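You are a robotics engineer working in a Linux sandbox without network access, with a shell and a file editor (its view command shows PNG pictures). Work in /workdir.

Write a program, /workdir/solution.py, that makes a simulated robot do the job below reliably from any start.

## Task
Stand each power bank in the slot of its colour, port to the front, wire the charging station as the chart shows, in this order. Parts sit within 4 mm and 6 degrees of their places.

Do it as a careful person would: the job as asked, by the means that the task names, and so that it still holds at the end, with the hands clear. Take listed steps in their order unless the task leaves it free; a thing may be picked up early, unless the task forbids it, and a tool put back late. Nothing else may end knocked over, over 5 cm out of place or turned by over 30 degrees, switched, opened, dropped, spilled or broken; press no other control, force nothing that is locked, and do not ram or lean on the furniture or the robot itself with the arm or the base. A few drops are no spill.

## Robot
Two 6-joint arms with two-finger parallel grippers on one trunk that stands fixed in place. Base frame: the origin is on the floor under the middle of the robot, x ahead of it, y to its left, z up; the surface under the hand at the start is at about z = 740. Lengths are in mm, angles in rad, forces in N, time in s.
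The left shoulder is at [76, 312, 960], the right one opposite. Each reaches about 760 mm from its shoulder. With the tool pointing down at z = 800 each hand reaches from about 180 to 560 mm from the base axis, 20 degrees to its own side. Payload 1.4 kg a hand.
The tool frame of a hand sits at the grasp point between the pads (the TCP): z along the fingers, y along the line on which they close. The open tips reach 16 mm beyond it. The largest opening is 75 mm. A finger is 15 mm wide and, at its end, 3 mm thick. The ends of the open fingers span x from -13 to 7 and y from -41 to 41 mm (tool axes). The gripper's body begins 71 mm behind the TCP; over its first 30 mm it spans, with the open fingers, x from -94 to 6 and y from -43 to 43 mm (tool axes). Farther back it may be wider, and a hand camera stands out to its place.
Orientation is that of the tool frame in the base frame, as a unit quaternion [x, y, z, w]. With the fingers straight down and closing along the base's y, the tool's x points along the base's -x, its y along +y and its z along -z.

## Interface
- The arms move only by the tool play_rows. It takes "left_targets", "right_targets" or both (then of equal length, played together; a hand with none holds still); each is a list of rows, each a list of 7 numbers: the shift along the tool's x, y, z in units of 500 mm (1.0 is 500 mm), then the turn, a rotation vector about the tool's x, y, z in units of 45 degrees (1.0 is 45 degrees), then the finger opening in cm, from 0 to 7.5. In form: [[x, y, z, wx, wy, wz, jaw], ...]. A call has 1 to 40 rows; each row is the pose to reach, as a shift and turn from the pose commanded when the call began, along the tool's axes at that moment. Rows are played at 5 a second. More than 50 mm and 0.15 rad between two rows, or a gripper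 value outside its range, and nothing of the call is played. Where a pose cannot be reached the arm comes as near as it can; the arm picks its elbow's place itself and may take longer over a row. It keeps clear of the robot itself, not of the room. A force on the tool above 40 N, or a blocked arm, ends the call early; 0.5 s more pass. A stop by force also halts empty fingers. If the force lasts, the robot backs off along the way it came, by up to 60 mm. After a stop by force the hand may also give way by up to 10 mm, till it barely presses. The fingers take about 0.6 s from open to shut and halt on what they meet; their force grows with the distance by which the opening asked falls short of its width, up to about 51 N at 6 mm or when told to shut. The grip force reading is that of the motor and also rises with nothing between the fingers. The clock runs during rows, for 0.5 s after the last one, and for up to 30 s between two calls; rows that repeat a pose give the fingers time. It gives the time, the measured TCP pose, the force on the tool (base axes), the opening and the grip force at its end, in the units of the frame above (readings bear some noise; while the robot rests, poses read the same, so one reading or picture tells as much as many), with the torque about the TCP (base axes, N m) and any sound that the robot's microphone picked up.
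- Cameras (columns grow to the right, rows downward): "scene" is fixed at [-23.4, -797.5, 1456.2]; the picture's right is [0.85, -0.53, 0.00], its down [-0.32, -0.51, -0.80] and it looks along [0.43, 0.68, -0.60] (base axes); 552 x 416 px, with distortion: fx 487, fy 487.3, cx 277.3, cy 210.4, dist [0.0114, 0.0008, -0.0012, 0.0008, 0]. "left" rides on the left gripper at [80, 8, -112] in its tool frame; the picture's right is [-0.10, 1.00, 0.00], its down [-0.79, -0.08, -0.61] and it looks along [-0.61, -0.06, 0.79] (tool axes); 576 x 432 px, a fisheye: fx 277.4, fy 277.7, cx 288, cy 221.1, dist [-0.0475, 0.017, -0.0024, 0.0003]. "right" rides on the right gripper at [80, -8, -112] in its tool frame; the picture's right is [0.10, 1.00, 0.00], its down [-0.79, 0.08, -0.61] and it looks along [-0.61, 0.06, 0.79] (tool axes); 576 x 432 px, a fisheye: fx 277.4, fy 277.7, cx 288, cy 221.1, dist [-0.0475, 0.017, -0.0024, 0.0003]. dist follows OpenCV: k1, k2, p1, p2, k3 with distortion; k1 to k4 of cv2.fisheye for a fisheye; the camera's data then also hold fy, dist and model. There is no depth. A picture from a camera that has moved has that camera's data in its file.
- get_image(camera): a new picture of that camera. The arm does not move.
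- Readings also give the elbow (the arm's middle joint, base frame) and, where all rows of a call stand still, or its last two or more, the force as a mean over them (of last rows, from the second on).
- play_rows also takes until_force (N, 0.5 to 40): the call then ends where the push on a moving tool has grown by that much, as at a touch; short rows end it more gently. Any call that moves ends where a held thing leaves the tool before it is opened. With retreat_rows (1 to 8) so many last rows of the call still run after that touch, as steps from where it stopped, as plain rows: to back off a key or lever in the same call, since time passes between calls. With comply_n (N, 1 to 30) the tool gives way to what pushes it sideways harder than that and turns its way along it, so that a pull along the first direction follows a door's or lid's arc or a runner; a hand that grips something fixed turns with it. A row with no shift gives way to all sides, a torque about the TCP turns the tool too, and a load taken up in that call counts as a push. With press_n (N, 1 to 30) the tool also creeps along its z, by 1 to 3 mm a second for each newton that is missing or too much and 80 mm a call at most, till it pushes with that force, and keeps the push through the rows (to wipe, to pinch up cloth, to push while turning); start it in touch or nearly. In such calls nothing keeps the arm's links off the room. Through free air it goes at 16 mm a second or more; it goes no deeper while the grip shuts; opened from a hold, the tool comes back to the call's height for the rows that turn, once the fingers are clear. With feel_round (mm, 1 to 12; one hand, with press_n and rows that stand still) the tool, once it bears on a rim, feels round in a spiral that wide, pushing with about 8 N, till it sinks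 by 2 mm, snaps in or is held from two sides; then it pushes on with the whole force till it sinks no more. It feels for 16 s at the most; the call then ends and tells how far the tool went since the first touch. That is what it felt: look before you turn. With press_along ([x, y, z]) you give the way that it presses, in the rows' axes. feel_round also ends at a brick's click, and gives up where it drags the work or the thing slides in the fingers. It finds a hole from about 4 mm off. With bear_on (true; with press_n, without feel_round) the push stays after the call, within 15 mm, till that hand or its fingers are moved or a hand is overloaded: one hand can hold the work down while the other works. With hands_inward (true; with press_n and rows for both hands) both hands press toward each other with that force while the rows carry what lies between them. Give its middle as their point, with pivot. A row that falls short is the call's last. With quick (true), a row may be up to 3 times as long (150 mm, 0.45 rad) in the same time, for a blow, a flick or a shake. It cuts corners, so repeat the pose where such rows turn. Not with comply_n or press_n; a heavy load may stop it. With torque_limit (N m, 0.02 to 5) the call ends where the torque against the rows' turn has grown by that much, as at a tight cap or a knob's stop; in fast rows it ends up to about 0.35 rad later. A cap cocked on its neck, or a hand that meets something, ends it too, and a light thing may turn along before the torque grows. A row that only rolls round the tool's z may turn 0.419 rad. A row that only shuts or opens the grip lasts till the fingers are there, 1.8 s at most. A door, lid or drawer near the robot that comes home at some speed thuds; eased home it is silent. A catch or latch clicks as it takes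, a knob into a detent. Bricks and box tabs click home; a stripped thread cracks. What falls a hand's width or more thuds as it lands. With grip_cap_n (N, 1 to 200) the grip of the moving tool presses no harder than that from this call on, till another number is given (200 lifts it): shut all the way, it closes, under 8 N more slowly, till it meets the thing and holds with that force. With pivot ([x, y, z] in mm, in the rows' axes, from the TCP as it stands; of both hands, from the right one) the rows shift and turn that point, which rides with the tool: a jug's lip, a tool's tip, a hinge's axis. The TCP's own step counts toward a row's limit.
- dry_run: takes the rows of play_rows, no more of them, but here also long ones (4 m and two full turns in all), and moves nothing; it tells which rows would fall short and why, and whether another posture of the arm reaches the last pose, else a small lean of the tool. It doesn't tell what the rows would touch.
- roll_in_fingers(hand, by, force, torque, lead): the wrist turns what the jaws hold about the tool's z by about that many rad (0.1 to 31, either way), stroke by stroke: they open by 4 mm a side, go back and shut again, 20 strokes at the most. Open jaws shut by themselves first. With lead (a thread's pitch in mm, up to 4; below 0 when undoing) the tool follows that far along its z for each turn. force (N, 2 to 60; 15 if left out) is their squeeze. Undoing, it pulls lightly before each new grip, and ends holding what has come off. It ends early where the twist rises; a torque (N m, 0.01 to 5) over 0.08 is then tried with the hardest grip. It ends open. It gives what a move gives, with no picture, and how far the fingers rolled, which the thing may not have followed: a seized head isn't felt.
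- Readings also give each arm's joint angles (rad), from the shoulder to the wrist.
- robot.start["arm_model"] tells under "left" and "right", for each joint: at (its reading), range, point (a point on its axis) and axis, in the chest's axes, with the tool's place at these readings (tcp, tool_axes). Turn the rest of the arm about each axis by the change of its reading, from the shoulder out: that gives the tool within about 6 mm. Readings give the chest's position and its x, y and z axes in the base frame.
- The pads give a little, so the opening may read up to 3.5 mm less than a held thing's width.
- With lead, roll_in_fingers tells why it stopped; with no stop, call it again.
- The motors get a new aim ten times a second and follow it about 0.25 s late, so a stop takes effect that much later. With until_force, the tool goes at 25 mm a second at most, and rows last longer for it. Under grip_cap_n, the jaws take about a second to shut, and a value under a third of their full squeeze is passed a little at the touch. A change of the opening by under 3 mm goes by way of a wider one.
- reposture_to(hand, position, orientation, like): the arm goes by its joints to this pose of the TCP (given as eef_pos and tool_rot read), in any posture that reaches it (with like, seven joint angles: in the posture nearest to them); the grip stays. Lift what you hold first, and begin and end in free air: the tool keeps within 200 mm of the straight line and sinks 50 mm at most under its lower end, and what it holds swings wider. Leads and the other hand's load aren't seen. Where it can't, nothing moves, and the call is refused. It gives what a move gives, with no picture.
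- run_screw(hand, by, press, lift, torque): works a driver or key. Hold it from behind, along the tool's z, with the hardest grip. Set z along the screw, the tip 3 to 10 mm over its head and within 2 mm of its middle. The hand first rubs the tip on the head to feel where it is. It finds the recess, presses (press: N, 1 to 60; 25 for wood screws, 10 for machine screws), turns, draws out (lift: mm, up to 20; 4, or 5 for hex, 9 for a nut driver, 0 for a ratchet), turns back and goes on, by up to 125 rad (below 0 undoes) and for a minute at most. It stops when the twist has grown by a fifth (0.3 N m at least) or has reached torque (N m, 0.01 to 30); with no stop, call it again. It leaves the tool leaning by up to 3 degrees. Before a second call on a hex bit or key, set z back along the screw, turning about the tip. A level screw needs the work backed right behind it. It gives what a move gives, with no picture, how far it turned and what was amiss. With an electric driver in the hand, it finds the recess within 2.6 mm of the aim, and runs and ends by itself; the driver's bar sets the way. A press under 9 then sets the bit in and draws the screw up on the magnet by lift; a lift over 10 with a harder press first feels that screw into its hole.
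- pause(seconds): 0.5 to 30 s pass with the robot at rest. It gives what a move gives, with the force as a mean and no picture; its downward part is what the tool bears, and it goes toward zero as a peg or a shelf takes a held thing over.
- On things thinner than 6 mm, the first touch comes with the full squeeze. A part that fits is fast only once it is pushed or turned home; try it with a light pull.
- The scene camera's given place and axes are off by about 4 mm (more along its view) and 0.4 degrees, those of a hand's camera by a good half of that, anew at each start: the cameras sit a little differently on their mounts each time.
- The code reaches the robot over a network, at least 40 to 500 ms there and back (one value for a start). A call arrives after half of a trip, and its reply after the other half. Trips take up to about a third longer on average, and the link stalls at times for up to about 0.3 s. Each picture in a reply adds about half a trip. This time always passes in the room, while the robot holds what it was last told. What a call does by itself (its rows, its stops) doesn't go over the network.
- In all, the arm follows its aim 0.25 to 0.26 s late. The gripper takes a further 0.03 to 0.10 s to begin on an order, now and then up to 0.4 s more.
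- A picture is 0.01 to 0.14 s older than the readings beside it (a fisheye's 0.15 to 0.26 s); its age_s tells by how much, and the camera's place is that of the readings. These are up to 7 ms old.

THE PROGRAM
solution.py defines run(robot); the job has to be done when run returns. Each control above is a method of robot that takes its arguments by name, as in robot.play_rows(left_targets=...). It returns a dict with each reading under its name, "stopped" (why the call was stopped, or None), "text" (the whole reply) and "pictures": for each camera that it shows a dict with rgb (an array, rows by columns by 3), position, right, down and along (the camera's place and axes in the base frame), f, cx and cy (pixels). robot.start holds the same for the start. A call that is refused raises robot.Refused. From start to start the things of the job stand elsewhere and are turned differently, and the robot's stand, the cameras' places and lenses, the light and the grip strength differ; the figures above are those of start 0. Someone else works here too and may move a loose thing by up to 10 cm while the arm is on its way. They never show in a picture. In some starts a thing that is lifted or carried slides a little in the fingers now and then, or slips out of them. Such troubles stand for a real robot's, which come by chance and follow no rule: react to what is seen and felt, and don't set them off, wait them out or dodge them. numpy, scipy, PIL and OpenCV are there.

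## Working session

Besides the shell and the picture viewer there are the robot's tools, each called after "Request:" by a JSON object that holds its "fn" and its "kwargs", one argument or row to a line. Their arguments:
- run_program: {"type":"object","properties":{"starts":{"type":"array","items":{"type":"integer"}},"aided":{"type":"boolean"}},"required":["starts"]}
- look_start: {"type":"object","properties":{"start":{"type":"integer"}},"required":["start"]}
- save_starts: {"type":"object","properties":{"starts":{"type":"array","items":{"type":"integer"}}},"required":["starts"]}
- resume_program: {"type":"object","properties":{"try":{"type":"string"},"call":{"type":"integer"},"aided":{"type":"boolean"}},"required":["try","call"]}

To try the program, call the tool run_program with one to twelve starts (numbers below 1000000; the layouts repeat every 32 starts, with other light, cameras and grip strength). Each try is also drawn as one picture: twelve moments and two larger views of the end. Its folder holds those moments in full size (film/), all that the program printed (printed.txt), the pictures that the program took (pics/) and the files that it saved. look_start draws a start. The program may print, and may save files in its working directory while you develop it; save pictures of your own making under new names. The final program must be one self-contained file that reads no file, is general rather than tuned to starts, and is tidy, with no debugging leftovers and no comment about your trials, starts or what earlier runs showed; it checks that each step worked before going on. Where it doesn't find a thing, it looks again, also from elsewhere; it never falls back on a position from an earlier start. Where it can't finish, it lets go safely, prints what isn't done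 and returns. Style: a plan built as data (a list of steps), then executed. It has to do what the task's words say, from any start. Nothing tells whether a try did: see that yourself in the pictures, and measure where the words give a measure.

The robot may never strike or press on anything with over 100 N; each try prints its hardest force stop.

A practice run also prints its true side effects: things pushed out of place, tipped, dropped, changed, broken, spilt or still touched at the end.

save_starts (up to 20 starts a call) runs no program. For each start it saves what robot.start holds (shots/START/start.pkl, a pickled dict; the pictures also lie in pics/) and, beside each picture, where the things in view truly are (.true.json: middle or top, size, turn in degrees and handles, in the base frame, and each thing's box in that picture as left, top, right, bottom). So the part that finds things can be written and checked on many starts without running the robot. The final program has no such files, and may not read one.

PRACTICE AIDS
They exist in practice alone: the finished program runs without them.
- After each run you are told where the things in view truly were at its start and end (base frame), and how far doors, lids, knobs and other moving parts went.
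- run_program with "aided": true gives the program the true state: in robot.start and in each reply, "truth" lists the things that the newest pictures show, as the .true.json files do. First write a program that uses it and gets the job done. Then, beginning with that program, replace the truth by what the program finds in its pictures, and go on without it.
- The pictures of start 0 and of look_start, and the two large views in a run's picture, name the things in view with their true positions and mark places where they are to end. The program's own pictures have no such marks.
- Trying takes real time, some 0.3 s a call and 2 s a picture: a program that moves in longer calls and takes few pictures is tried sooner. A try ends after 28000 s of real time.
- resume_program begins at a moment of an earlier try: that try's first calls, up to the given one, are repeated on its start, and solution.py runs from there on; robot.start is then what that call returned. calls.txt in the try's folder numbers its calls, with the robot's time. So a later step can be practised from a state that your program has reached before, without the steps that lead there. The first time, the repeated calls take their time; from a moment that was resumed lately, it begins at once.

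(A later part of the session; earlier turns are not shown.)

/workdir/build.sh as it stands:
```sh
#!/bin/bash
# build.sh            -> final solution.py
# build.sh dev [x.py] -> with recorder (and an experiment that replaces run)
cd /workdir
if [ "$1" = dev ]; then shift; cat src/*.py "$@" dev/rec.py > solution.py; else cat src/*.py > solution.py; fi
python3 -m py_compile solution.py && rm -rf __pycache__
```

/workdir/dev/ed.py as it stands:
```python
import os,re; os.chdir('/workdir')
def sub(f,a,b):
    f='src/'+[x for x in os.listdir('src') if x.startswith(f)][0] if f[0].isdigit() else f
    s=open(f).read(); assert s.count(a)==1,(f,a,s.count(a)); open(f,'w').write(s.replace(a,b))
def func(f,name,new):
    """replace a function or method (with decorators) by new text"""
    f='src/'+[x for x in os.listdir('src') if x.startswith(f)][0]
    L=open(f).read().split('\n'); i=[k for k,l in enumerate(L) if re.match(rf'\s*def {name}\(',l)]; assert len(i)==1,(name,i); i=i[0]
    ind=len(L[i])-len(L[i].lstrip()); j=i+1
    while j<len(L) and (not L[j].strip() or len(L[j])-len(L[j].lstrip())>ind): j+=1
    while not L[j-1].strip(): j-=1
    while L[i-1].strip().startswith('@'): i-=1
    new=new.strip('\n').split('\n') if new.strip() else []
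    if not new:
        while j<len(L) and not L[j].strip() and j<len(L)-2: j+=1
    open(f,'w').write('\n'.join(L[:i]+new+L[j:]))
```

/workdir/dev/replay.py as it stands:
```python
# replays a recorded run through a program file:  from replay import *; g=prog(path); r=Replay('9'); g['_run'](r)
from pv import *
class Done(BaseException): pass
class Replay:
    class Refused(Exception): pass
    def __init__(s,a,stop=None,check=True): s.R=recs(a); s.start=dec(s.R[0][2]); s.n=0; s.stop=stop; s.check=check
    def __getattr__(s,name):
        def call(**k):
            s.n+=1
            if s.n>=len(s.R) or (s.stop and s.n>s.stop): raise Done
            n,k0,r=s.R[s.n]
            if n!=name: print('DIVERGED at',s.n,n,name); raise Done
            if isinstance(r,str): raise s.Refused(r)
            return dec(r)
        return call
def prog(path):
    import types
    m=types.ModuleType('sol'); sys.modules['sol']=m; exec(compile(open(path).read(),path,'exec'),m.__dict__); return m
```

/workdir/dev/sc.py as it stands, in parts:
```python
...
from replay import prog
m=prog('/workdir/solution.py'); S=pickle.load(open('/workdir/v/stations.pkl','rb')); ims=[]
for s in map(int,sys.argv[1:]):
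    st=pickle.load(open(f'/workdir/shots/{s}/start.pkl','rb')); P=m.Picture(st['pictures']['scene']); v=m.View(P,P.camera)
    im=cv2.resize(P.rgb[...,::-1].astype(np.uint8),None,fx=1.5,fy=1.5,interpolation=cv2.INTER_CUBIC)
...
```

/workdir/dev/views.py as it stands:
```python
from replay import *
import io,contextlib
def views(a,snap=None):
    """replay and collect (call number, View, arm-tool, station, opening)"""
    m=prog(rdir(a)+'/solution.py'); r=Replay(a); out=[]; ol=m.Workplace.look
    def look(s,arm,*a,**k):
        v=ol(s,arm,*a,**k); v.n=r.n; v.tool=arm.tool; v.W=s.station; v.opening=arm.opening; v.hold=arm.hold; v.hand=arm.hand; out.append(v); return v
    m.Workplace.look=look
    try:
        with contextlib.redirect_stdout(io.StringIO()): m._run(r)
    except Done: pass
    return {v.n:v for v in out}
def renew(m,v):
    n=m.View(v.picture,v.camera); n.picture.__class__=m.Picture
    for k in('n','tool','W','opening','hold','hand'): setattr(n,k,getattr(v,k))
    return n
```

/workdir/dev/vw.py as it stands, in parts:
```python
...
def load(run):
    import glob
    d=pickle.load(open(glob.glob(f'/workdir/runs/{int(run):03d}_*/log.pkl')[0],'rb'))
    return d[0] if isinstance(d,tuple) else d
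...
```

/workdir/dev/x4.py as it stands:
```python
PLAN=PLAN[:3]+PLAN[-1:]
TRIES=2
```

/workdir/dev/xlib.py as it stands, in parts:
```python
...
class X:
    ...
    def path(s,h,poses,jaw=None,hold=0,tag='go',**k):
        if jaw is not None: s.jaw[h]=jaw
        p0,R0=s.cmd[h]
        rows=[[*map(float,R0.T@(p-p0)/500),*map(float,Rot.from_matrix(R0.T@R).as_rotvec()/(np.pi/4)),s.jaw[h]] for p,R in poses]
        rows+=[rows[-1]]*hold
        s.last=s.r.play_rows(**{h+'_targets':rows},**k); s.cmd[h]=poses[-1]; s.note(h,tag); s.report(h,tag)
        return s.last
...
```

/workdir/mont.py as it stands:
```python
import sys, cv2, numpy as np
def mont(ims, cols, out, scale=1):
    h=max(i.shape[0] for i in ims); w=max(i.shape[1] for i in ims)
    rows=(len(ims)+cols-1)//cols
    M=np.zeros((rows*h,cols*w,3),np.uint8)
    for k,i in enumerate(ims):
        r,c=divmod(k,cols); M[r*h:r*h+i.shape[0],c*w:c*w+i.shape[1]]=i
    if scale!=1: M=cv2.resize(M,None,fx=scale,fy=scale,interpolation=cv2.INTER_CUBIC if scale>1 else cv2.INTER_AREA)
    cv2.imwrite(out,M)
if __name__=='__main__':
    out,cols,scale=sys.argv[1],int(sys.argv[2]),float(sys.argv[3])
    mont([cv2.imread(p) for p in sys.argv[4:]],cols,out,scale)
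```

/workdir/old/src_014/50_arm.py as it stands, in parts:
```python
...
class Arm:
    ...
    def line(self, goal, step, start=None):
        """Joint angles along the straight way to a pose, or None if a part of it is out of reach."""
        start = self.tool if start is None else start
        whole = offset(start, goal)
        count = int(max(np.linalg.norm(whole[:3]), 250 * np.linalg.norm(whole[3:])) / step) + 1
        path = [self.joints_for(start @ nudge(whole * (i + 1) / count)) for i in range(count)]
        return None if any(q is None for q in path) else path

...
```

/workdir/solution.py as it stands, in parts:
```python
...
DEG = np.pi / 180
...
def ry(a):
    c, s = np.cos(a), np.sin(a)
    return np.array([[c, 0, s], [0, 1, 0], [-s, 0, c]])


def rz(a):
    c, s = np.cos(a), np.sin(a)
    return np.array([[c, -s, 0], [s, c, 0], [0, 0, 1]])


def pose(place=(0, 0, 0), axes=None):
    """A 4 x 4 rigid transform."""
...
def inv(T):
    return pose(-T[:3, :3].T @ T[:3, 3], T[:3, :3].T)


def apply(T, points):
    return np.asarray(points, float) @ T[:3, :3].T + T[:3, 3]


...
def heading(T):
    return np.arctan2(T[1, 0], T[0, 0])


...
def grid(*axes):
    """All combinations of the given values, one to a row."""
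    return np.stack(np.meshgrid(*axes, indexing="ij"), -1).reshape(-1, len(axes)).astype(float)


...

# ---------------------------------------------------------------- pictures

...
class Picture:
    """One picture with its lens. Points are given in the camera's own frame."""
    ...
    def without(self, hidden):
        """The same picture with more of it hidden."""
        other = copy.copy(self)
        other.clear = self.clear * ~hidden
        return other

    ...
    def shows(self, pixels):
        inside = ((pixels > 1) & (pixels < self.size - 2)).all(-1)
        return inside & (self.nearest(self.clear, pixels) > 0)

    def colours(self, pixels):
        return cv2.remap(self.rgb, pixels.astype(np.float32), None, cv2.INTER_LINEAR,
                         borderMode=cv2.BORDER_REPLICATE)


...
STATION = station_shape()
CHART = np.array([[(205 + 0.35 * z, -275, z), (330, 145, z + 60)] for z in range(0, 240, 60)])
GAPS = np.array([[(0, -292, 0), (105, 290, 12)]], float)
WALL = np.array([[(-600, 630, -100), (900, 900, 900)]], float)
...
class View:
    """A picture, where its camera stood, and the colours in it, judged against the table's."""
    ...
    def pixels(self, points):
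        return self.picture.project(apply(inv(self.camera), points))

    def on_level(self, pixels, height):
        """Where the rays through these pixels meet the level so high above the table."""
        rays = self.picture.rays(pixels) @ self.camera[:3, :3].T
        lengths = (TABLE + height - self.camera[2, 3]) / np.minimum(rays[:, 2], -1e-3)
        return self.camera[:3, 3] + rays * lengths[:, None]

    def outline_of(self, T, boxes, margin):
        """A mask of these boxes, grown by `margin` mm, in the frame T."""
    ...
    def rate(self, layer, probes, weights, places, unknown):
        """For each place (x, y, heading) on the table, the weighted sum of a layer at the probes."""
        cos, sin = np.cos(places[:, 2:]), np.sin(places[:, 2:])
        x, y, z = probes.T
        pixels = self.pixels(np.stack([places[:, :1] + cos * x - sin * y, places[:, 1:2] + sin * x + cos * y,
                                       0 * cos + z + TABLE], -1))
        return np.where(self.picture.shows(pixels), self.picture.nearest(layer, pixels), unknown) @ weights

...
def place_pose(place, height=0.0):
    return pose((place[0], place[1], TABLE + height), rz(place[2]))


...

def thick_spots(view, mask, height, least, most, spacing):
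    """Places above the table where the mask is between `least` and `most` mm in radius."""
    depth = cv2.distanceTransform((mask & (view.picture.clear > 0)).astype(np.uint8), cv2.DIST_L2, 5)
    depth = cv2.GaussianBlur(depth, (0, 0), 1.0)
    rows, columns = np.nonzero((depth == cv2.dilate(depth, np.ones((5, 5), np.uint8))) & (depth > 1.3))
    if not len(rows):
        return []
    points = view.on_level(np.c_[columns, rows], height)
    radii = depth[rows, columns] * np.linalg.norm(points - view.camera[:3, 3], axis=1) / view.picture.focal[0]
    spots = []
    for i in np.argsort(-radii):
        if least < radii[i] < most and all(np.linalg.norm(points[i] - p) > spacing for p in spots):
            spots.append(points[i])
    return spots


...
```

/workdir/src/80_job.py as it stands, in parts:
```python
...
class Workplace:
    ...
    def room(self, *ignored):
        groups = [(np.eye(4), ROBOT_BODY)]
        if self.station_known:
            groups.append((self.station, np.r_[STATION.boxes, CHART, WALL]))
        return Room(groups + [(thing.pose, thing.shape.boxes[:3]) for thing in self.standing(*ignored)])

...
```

View /workdir/v/a.png

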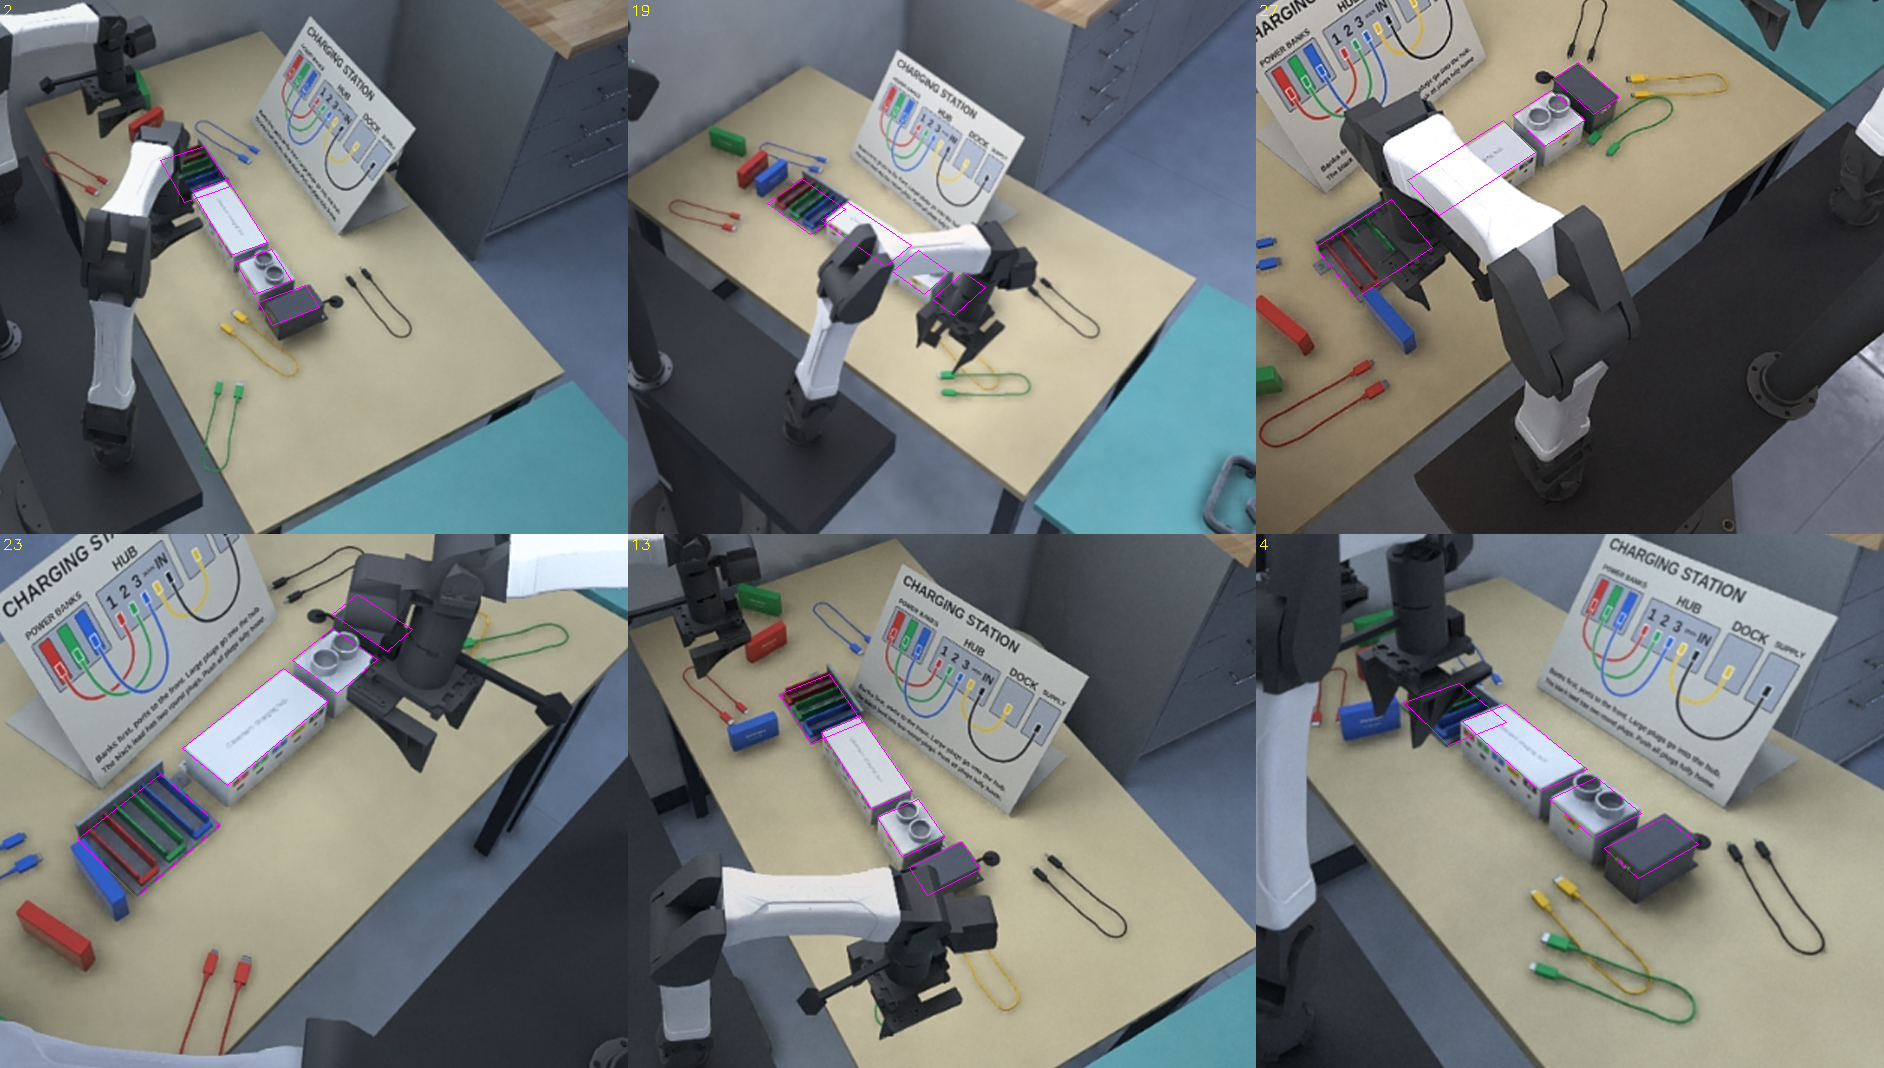

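```bash
cd /workdir/dev; cat > ch.py <<'E'
import sys,pickle,cv2,numpy as np; sys.path.insert(0,'/workdir'); from mont import mont
from replay import prog
m=prog('/workdir/solution.py'); S=pickle.load(open('/workdir/v/stations.pkl','rb')); np.set_printoptions(precision=0,suppress=True)
for s,pts in {2:[(340,233),(253,137)],4:[(469,272),(281,155)],13:[(382,279),(225,175)],23:[(276,85),(100,253)],27:[(234,67),(71,191)],19:[(337,225),(223,155)]}.items():
    st=pickle.load(open(f'/workdir/shots/{s}/start.pkl','rb')); P=m.Picture(st['pictures']['scene']); v=m.View(P,P.camera)
    X=v.on_level((np.array(pts)+[200,90])/1.5,0); print(s,X[:,:2].ravel(),m.apply(m.inv(S[s]),X)[:,:2].ravel(),S[s][:2,3])
ims=[]
for s in range(32):
    st=pickle.load(open(f'/workdir/shots/{s}/start.pkl','rb')); P=m.Picture(st['pictures']['scene']); v=m.View(P,P.camera)
    xs=np.arange(420,-120,-2.5); ys=np.arange(420,-520,-2.5); g=m.grid(xs,ys,[0]); px=v.pixels(m.apply(S[s],g)).reshape(len(xs),len(ys),2)
    im=P.colours(px)[...,::-1].astype(np.uint8).copy()
    for x in (200,300): cv2.line(im,(0,int((420-x)/2.5)),(999,int((420-x)/2.5)),(255,0,255))
    for y in (145,-275): cv2.line(im,(int((420-y)/2.5),0),(int((420-y)/2.5),999),(255,0,255))
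    cv2.putText(im,str(s),(2,15),0,.5,(0,255,255)); ims.append(im)
mont(ims,5,'/workdir/v/a.png')
E
python3 ch.py
```

```text
2 [718.   9. 692. 369.] [273. -99. 231. 259.] [450. 120.]
4 [ 762. -288.  738.  122.] [ 258. -221.  220.  188.] [512. -58.]
13 [ 752. -141.  616.  223.] [ 248. -191.  108.  172.] [506.  52.]
23 [ 701. -297.  655.  113.] [ 199. -213.  153.  197.] [502. -84.]
27 [ 700. -141.  656.  261.] [ 244. -201.  193.  200.] [460.  64.]
19 [ 747. -156.  751.  212.] [ 271. -112.  263.  256.] [480. -34.]
```

View /workdir/v/a.png

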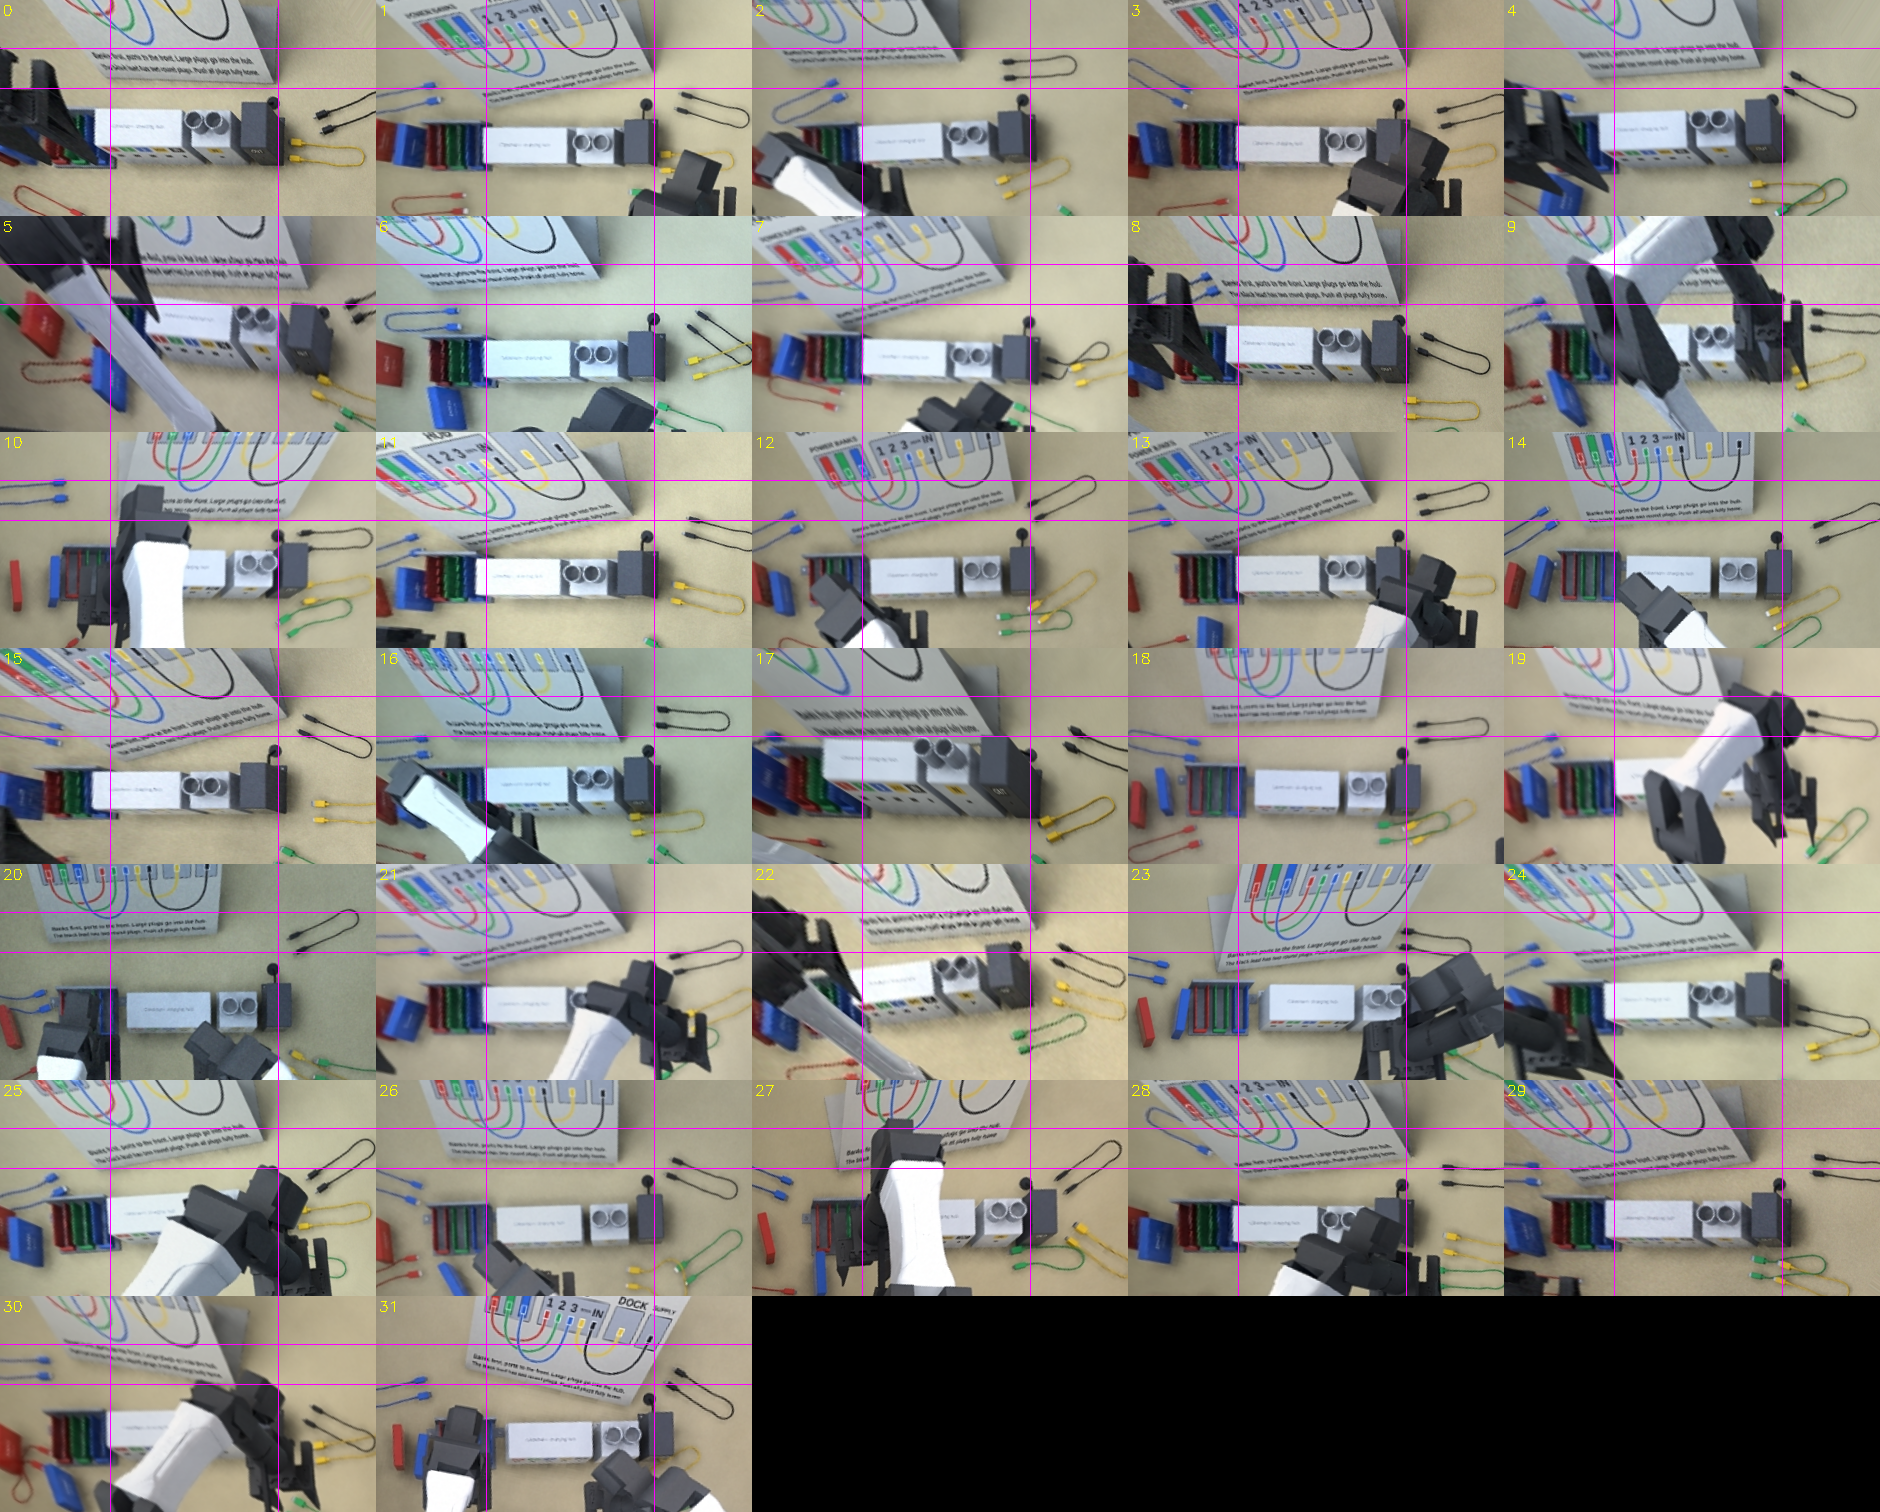

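```bash
cd /workdir/dev; cat > ch2.py <<'E'
import sys,pickle,cv2,numpy as np; sys.path.insert(0,'/workdir'); from mont import mont
from replay import prog
from scipy.optimize import least_squares
m=prog('/workdir/solution.py'); np.set_printoptions(precision=1,suppress=True); ims=[]
for s,pts in {4:[(281,155),(469,272),(582,84),(352,-1)],2:[(253,137),(340,233),(416,133),(309,16)],19:[(223,155),(337,225),(397,137),(270,49)]}.items():
    st=pickle.load(open(f'/workdir/shots/{s}/start.pkl','rb')); P=m.Picture(st['pictures']['scene']); v=m.View(P,P.camera); px=(np.array(pts)+[200,90]+.5)/1.5-.5
    def T(p): return m.pose((p[0],p[1],740),m.rz(p[2])@m.ry(p[3]))
    def f(p): return (v.pixels(m.apply(T(p),[[0,p[4]/2,0],[0,-p[4]/2,0],[0,-p[4]/2,p[5]],[0,p[4]/2,p[5]]]))-px).ravel()
    r=least_squares(f,[720,0,0,.3,420,280]); p=r.x; print(s,p[:2],np.degrees(p[2:4]),p[4:],r.fun)
    zs=np.arange(300,-20,-.6667); ys=np.arange(240,-240,-.6667); g=m.grid([0],ys,zs); px=v.pixels(m.apply(T(p),g)).reshape(len(ys),len(zs),2).transpose(1,0,2)
    im=P.colours(px)[...,::-1].astype(np.uint8).copy(); ims.append(im)
mont(ims,2,'/workdir/v/a.png')
E
python3 ch2.py
```

```text
4 [749.6 -82.6] [ 3.8 30.7] [413.1 299.9] [-0.8  0.1  0.9  0.1 -0.9  0.4  0.9 -0.7]
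2 [705.7 191.3] [ 1.2 26.6] [395.4 313. ] [-0.2 -4.   0.7  4.3 -0.9 -4.   0.5  3.8]
19 [750.9  30.4] [-5.3 36.7] [400.  269.8] [-0.  -4.1  0.7  4.2 -0.9 -4.   0.3  4. ]
```

View /workdir/v/a.png

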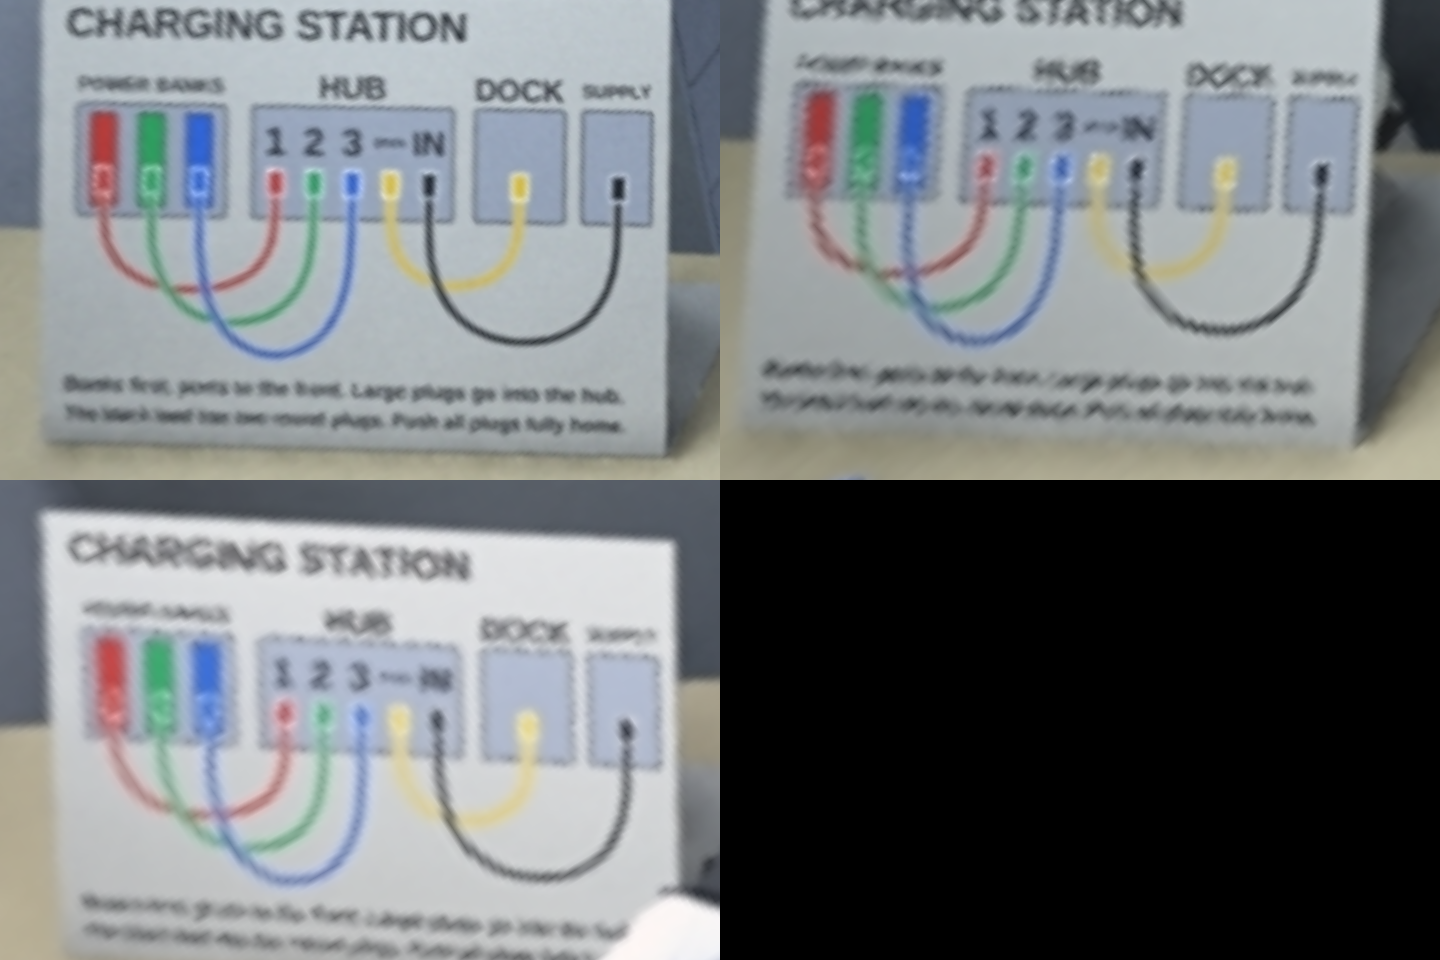

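```bash
cd /workdir; python3 dev/pv.py 15_13 3 1 - 1-15
```

```text
(no output)
```

View /workdir/v/a.png

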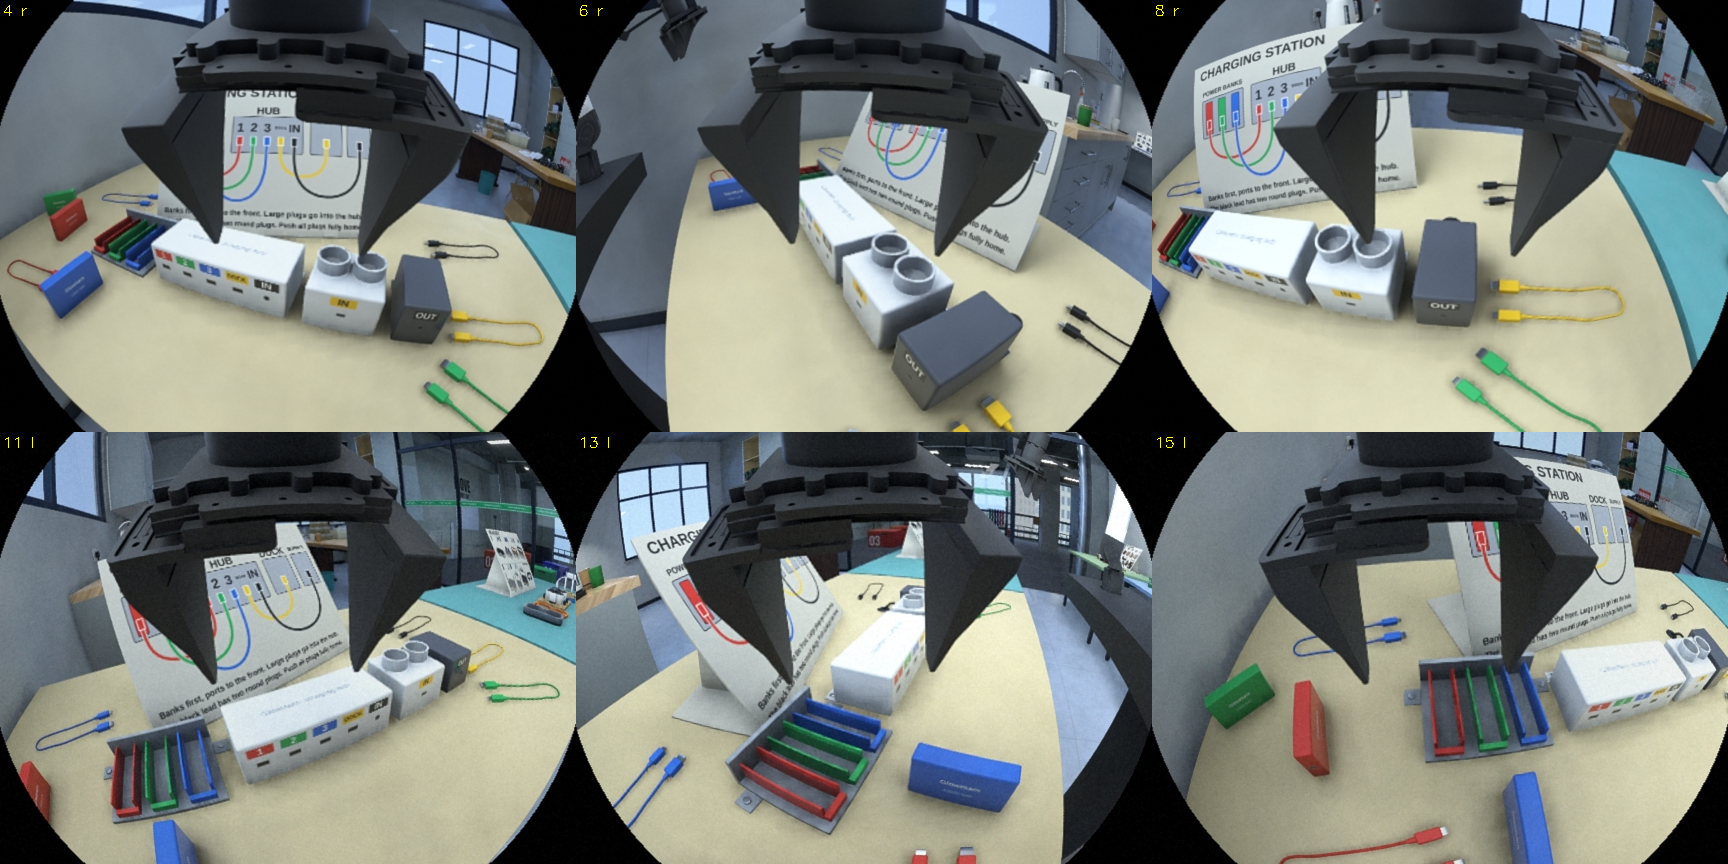

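```bash
cd /workdir; cat > /tmp/e2.py <<'E'
import sys; sys.path.insert(0,'/workdir/dev')
from ed import *
sub('40','''CHART = np.array([[(205 + 0.35 * z, -275, z), (330, 145, z + 60)] for z in range(0, 240, 60)])
''','''CHART_LEAN = pose(axes=ry(30 * DEG))
CHART_BOARD = np.array([[(-2, -210, 0), (6, 210, 318)]], float)
CHART_FOOT = np.array([[(0, -210, 0), (175, 210, 3)]], float)
CHART_LINES = {"red": (171, 56, 107), "green": (139, 31, 85), "blue": (107, 5, 63),     # a drawn lead's two
               "yellow": (-20, -106, 109), "dark": (-46, -172, 72)}                     # ends, and its lowest point
''')
sub('60','''def thick_spots(''','''def spot_chart(views, station):
    """The likeliest pose of the chart's foot, by the leads that are drawn on it."""
    turn = np.linspace(0, np.pi, 11)
    probes = {ink: apply(CHART_LEAN, np.c_[0 * turn, (a + b + (a - b) * np.cos(turn)) / 2,
                                           160 - (160 - low) * np.sin(turn)])
              for ink, (a, b, low) in CHART_LINES.items()}
    layers = []
    for view in views:
        view = copy.copy(view)
        view.picture = view.picture.without(view.outline_of(station, np.r_[STATION.boxes, GAPS], 2))
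        for ink, points in probes.items():
            mask = view.masks[ink] & (view.picture.clear > 0)
            thin = mask & ~ndimage.binary_opening(mask, np.ones((7, 7)))
            layers.append((view, points, ndimage.distance_transform_edt(~thin)))
    best = np.r_[apply(station, (220, 0, 0))[:2], heading(station)]
    for step, count, width in ((16, 8, 8), (5, 4, 4), (1.5, 3, 2)):
        span = np.arange(-count, count + 1) * step
        places = best + grid(span, span, span * 0.2 * DEG)
        scores = sum(view.rate(np.exp(-distance / width), points, np.ones(len(points)), places, 0.3)
                     for view, points, distance in layers)
        best = places[scores.argmax()]
    return place_pose(best)


def thick_spots(''')
E
python3 /tmp/e2.py; sed -i 's/np.r_\[STATION.boxes, CHART, WALL\]/np.r_[STATION.boxes, WALL]/' src/80_job.py; ./build.sh dev dev/x4.py; cd dev; cat > ch3.py <<'E'
from views import *
import time
ims=[]
for run in('15_13','15_0'):
    V=views(run); m=prog('/workdir/solution.py'); np.set_printoptions(precision=1,suppress=True,linewidth=200)
    vs=[renew(m,v) for n,v in V.items() if n<=15]; W=vs[-1].W
    for v in vs: v.camera=W@m.inv(v.W)@v.camera
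    t=time.time(); C=m.spot_chart(vs,W); print(C[:2,3],m.heading(C)/m.DEG,time.time()-t)
    for v in vs:
        zs=np.arange(330,-20,-1.5); ys=np.arange(240,-240,-1.5); g=m.grid([0],ys,zs); px=v.pixels(m.apply(C@m.CHART_LEAN,g)).reshape(len(ys),len(zs),2).transpose(1,0,2)
        im=v.picture.colours(px)[...,::-1].astype(np.uint8).copy(); f=lambda y,z:(int((240-y)/1.5),int((330-z)/1.5))
        cv2.rectangle(im,f(210,0),f(-210,318),(255,0,255))
        for a,b,low in m.CHART_LINES.values():
            for t in np.linspace(0,np.pi,11): cv2.circle(im,f((a+b+(a-b)*np.cos(t))/2,160-(160-low)*np.sin(t)),1,(255,255,255),-1)
        ims.append(im)
mont(ims,6,'/workdir/v/a.png')
E
python3 ch3.py
```

```text
[691.4  43.5] 18.805526687636895 0.6158061027526855
[ 661.6 -107.4] 1.3061332485121933 0.6475625038146973
```

View /workdir/v/a.png

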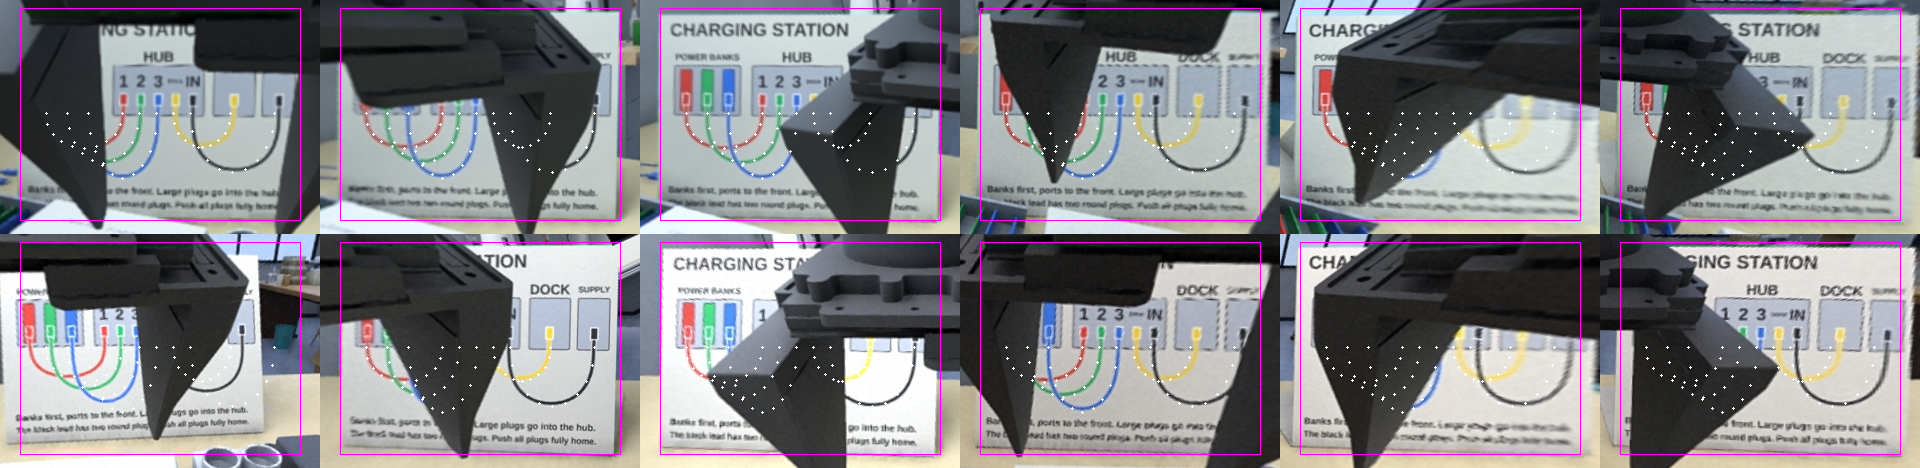

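```bash
cd /workdir/dev; cat > ch4.py <<'E'
from views import *
from scipy.optimize import minimize
from scipy import ndimage
D=[]
for run in('15_13','15_0'):
    V=views(run); m=prog('/workdir/solution.py'); np.set_printoptions(precision=2,suppress=True,linewidth=200)
    vs=[renew(m,v) for n,v in V.items() if n<=15]; W=vs[-1].W
    print([ (v.n,v.W[:2,3].round()) for v in vs])
    for v in vs: v.camera=W@m.inv(v.W)@v.camera
    vs=vs[run=='15_0':]; C=m.spot_chart(vs,W); L=[]
    for v in vs:
        for ink in m.CHART_LINES:
            mask=v.masks[ink]&(v.picture.clear>0); thin=mask&~ndimage.binary_opening(mask,np.ones((7,7)))
            L.append((v,ink,cv2.GaussianBlur(np.exp(-ndimage.distance_transform_edt(~thin)/2).astype(np.float32),(0,0),1.5)))
    D.append((C,L))
t=np.linspace(0,np.pi,25)
def f(p):
    s=0
    for k,(C,L) in enumerate(D):
        T=C@m.pose((p[3*k],p[3*k+1],0),m.rz(p[3*k+2]*.2*m.DEG))@m.pose(axes=m.ry((30+p[6]*.2)*m.DEG))
        for v,ink,layer in L:
            a,b,low=m.CHART_LINES[ink]; P=np.c_[0*t,(a+b+(a-b)*np.cos(t))/2*(1+p[8]/200),160-(160-low)*np.sin(t)**(1+p[10]/50)+p[7]]; P[:,2]+=P[:,1]*p[9]/200
            px=v.pixels(m.apply(T,P)); s+=np.where(v.picture.shows(px),ndimage.map_coordinates(layer,px.T[::-1],order=1),.5).sum()
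    return -s
r=minimize(f,np.zeros(11),method='Powell'); print(r.x,r.fun,f(np.zeros(11)))
E
python3 ch4.py
```

```text
[(4, array([505.,  62.])), (6, array([506.,  60.])), (8, array([506.,  59.])), (11, array([511.,  54.])), (13, array([512.,  53.])), (15, array([514.,  54.]))]
[(4, array([420., -28.])), (6, array([462., -41.])), (8, array([457., -42.])), (11, array([455., -43.])), (13, array([455., -41.])), (15, array([456., -40.]))]
[  1.63  -0.26  -2.29   2.94   2.21  -5.3   -9.71   2.92   1.3   -1.82 -14.09] -643.22754 -601.74097
```

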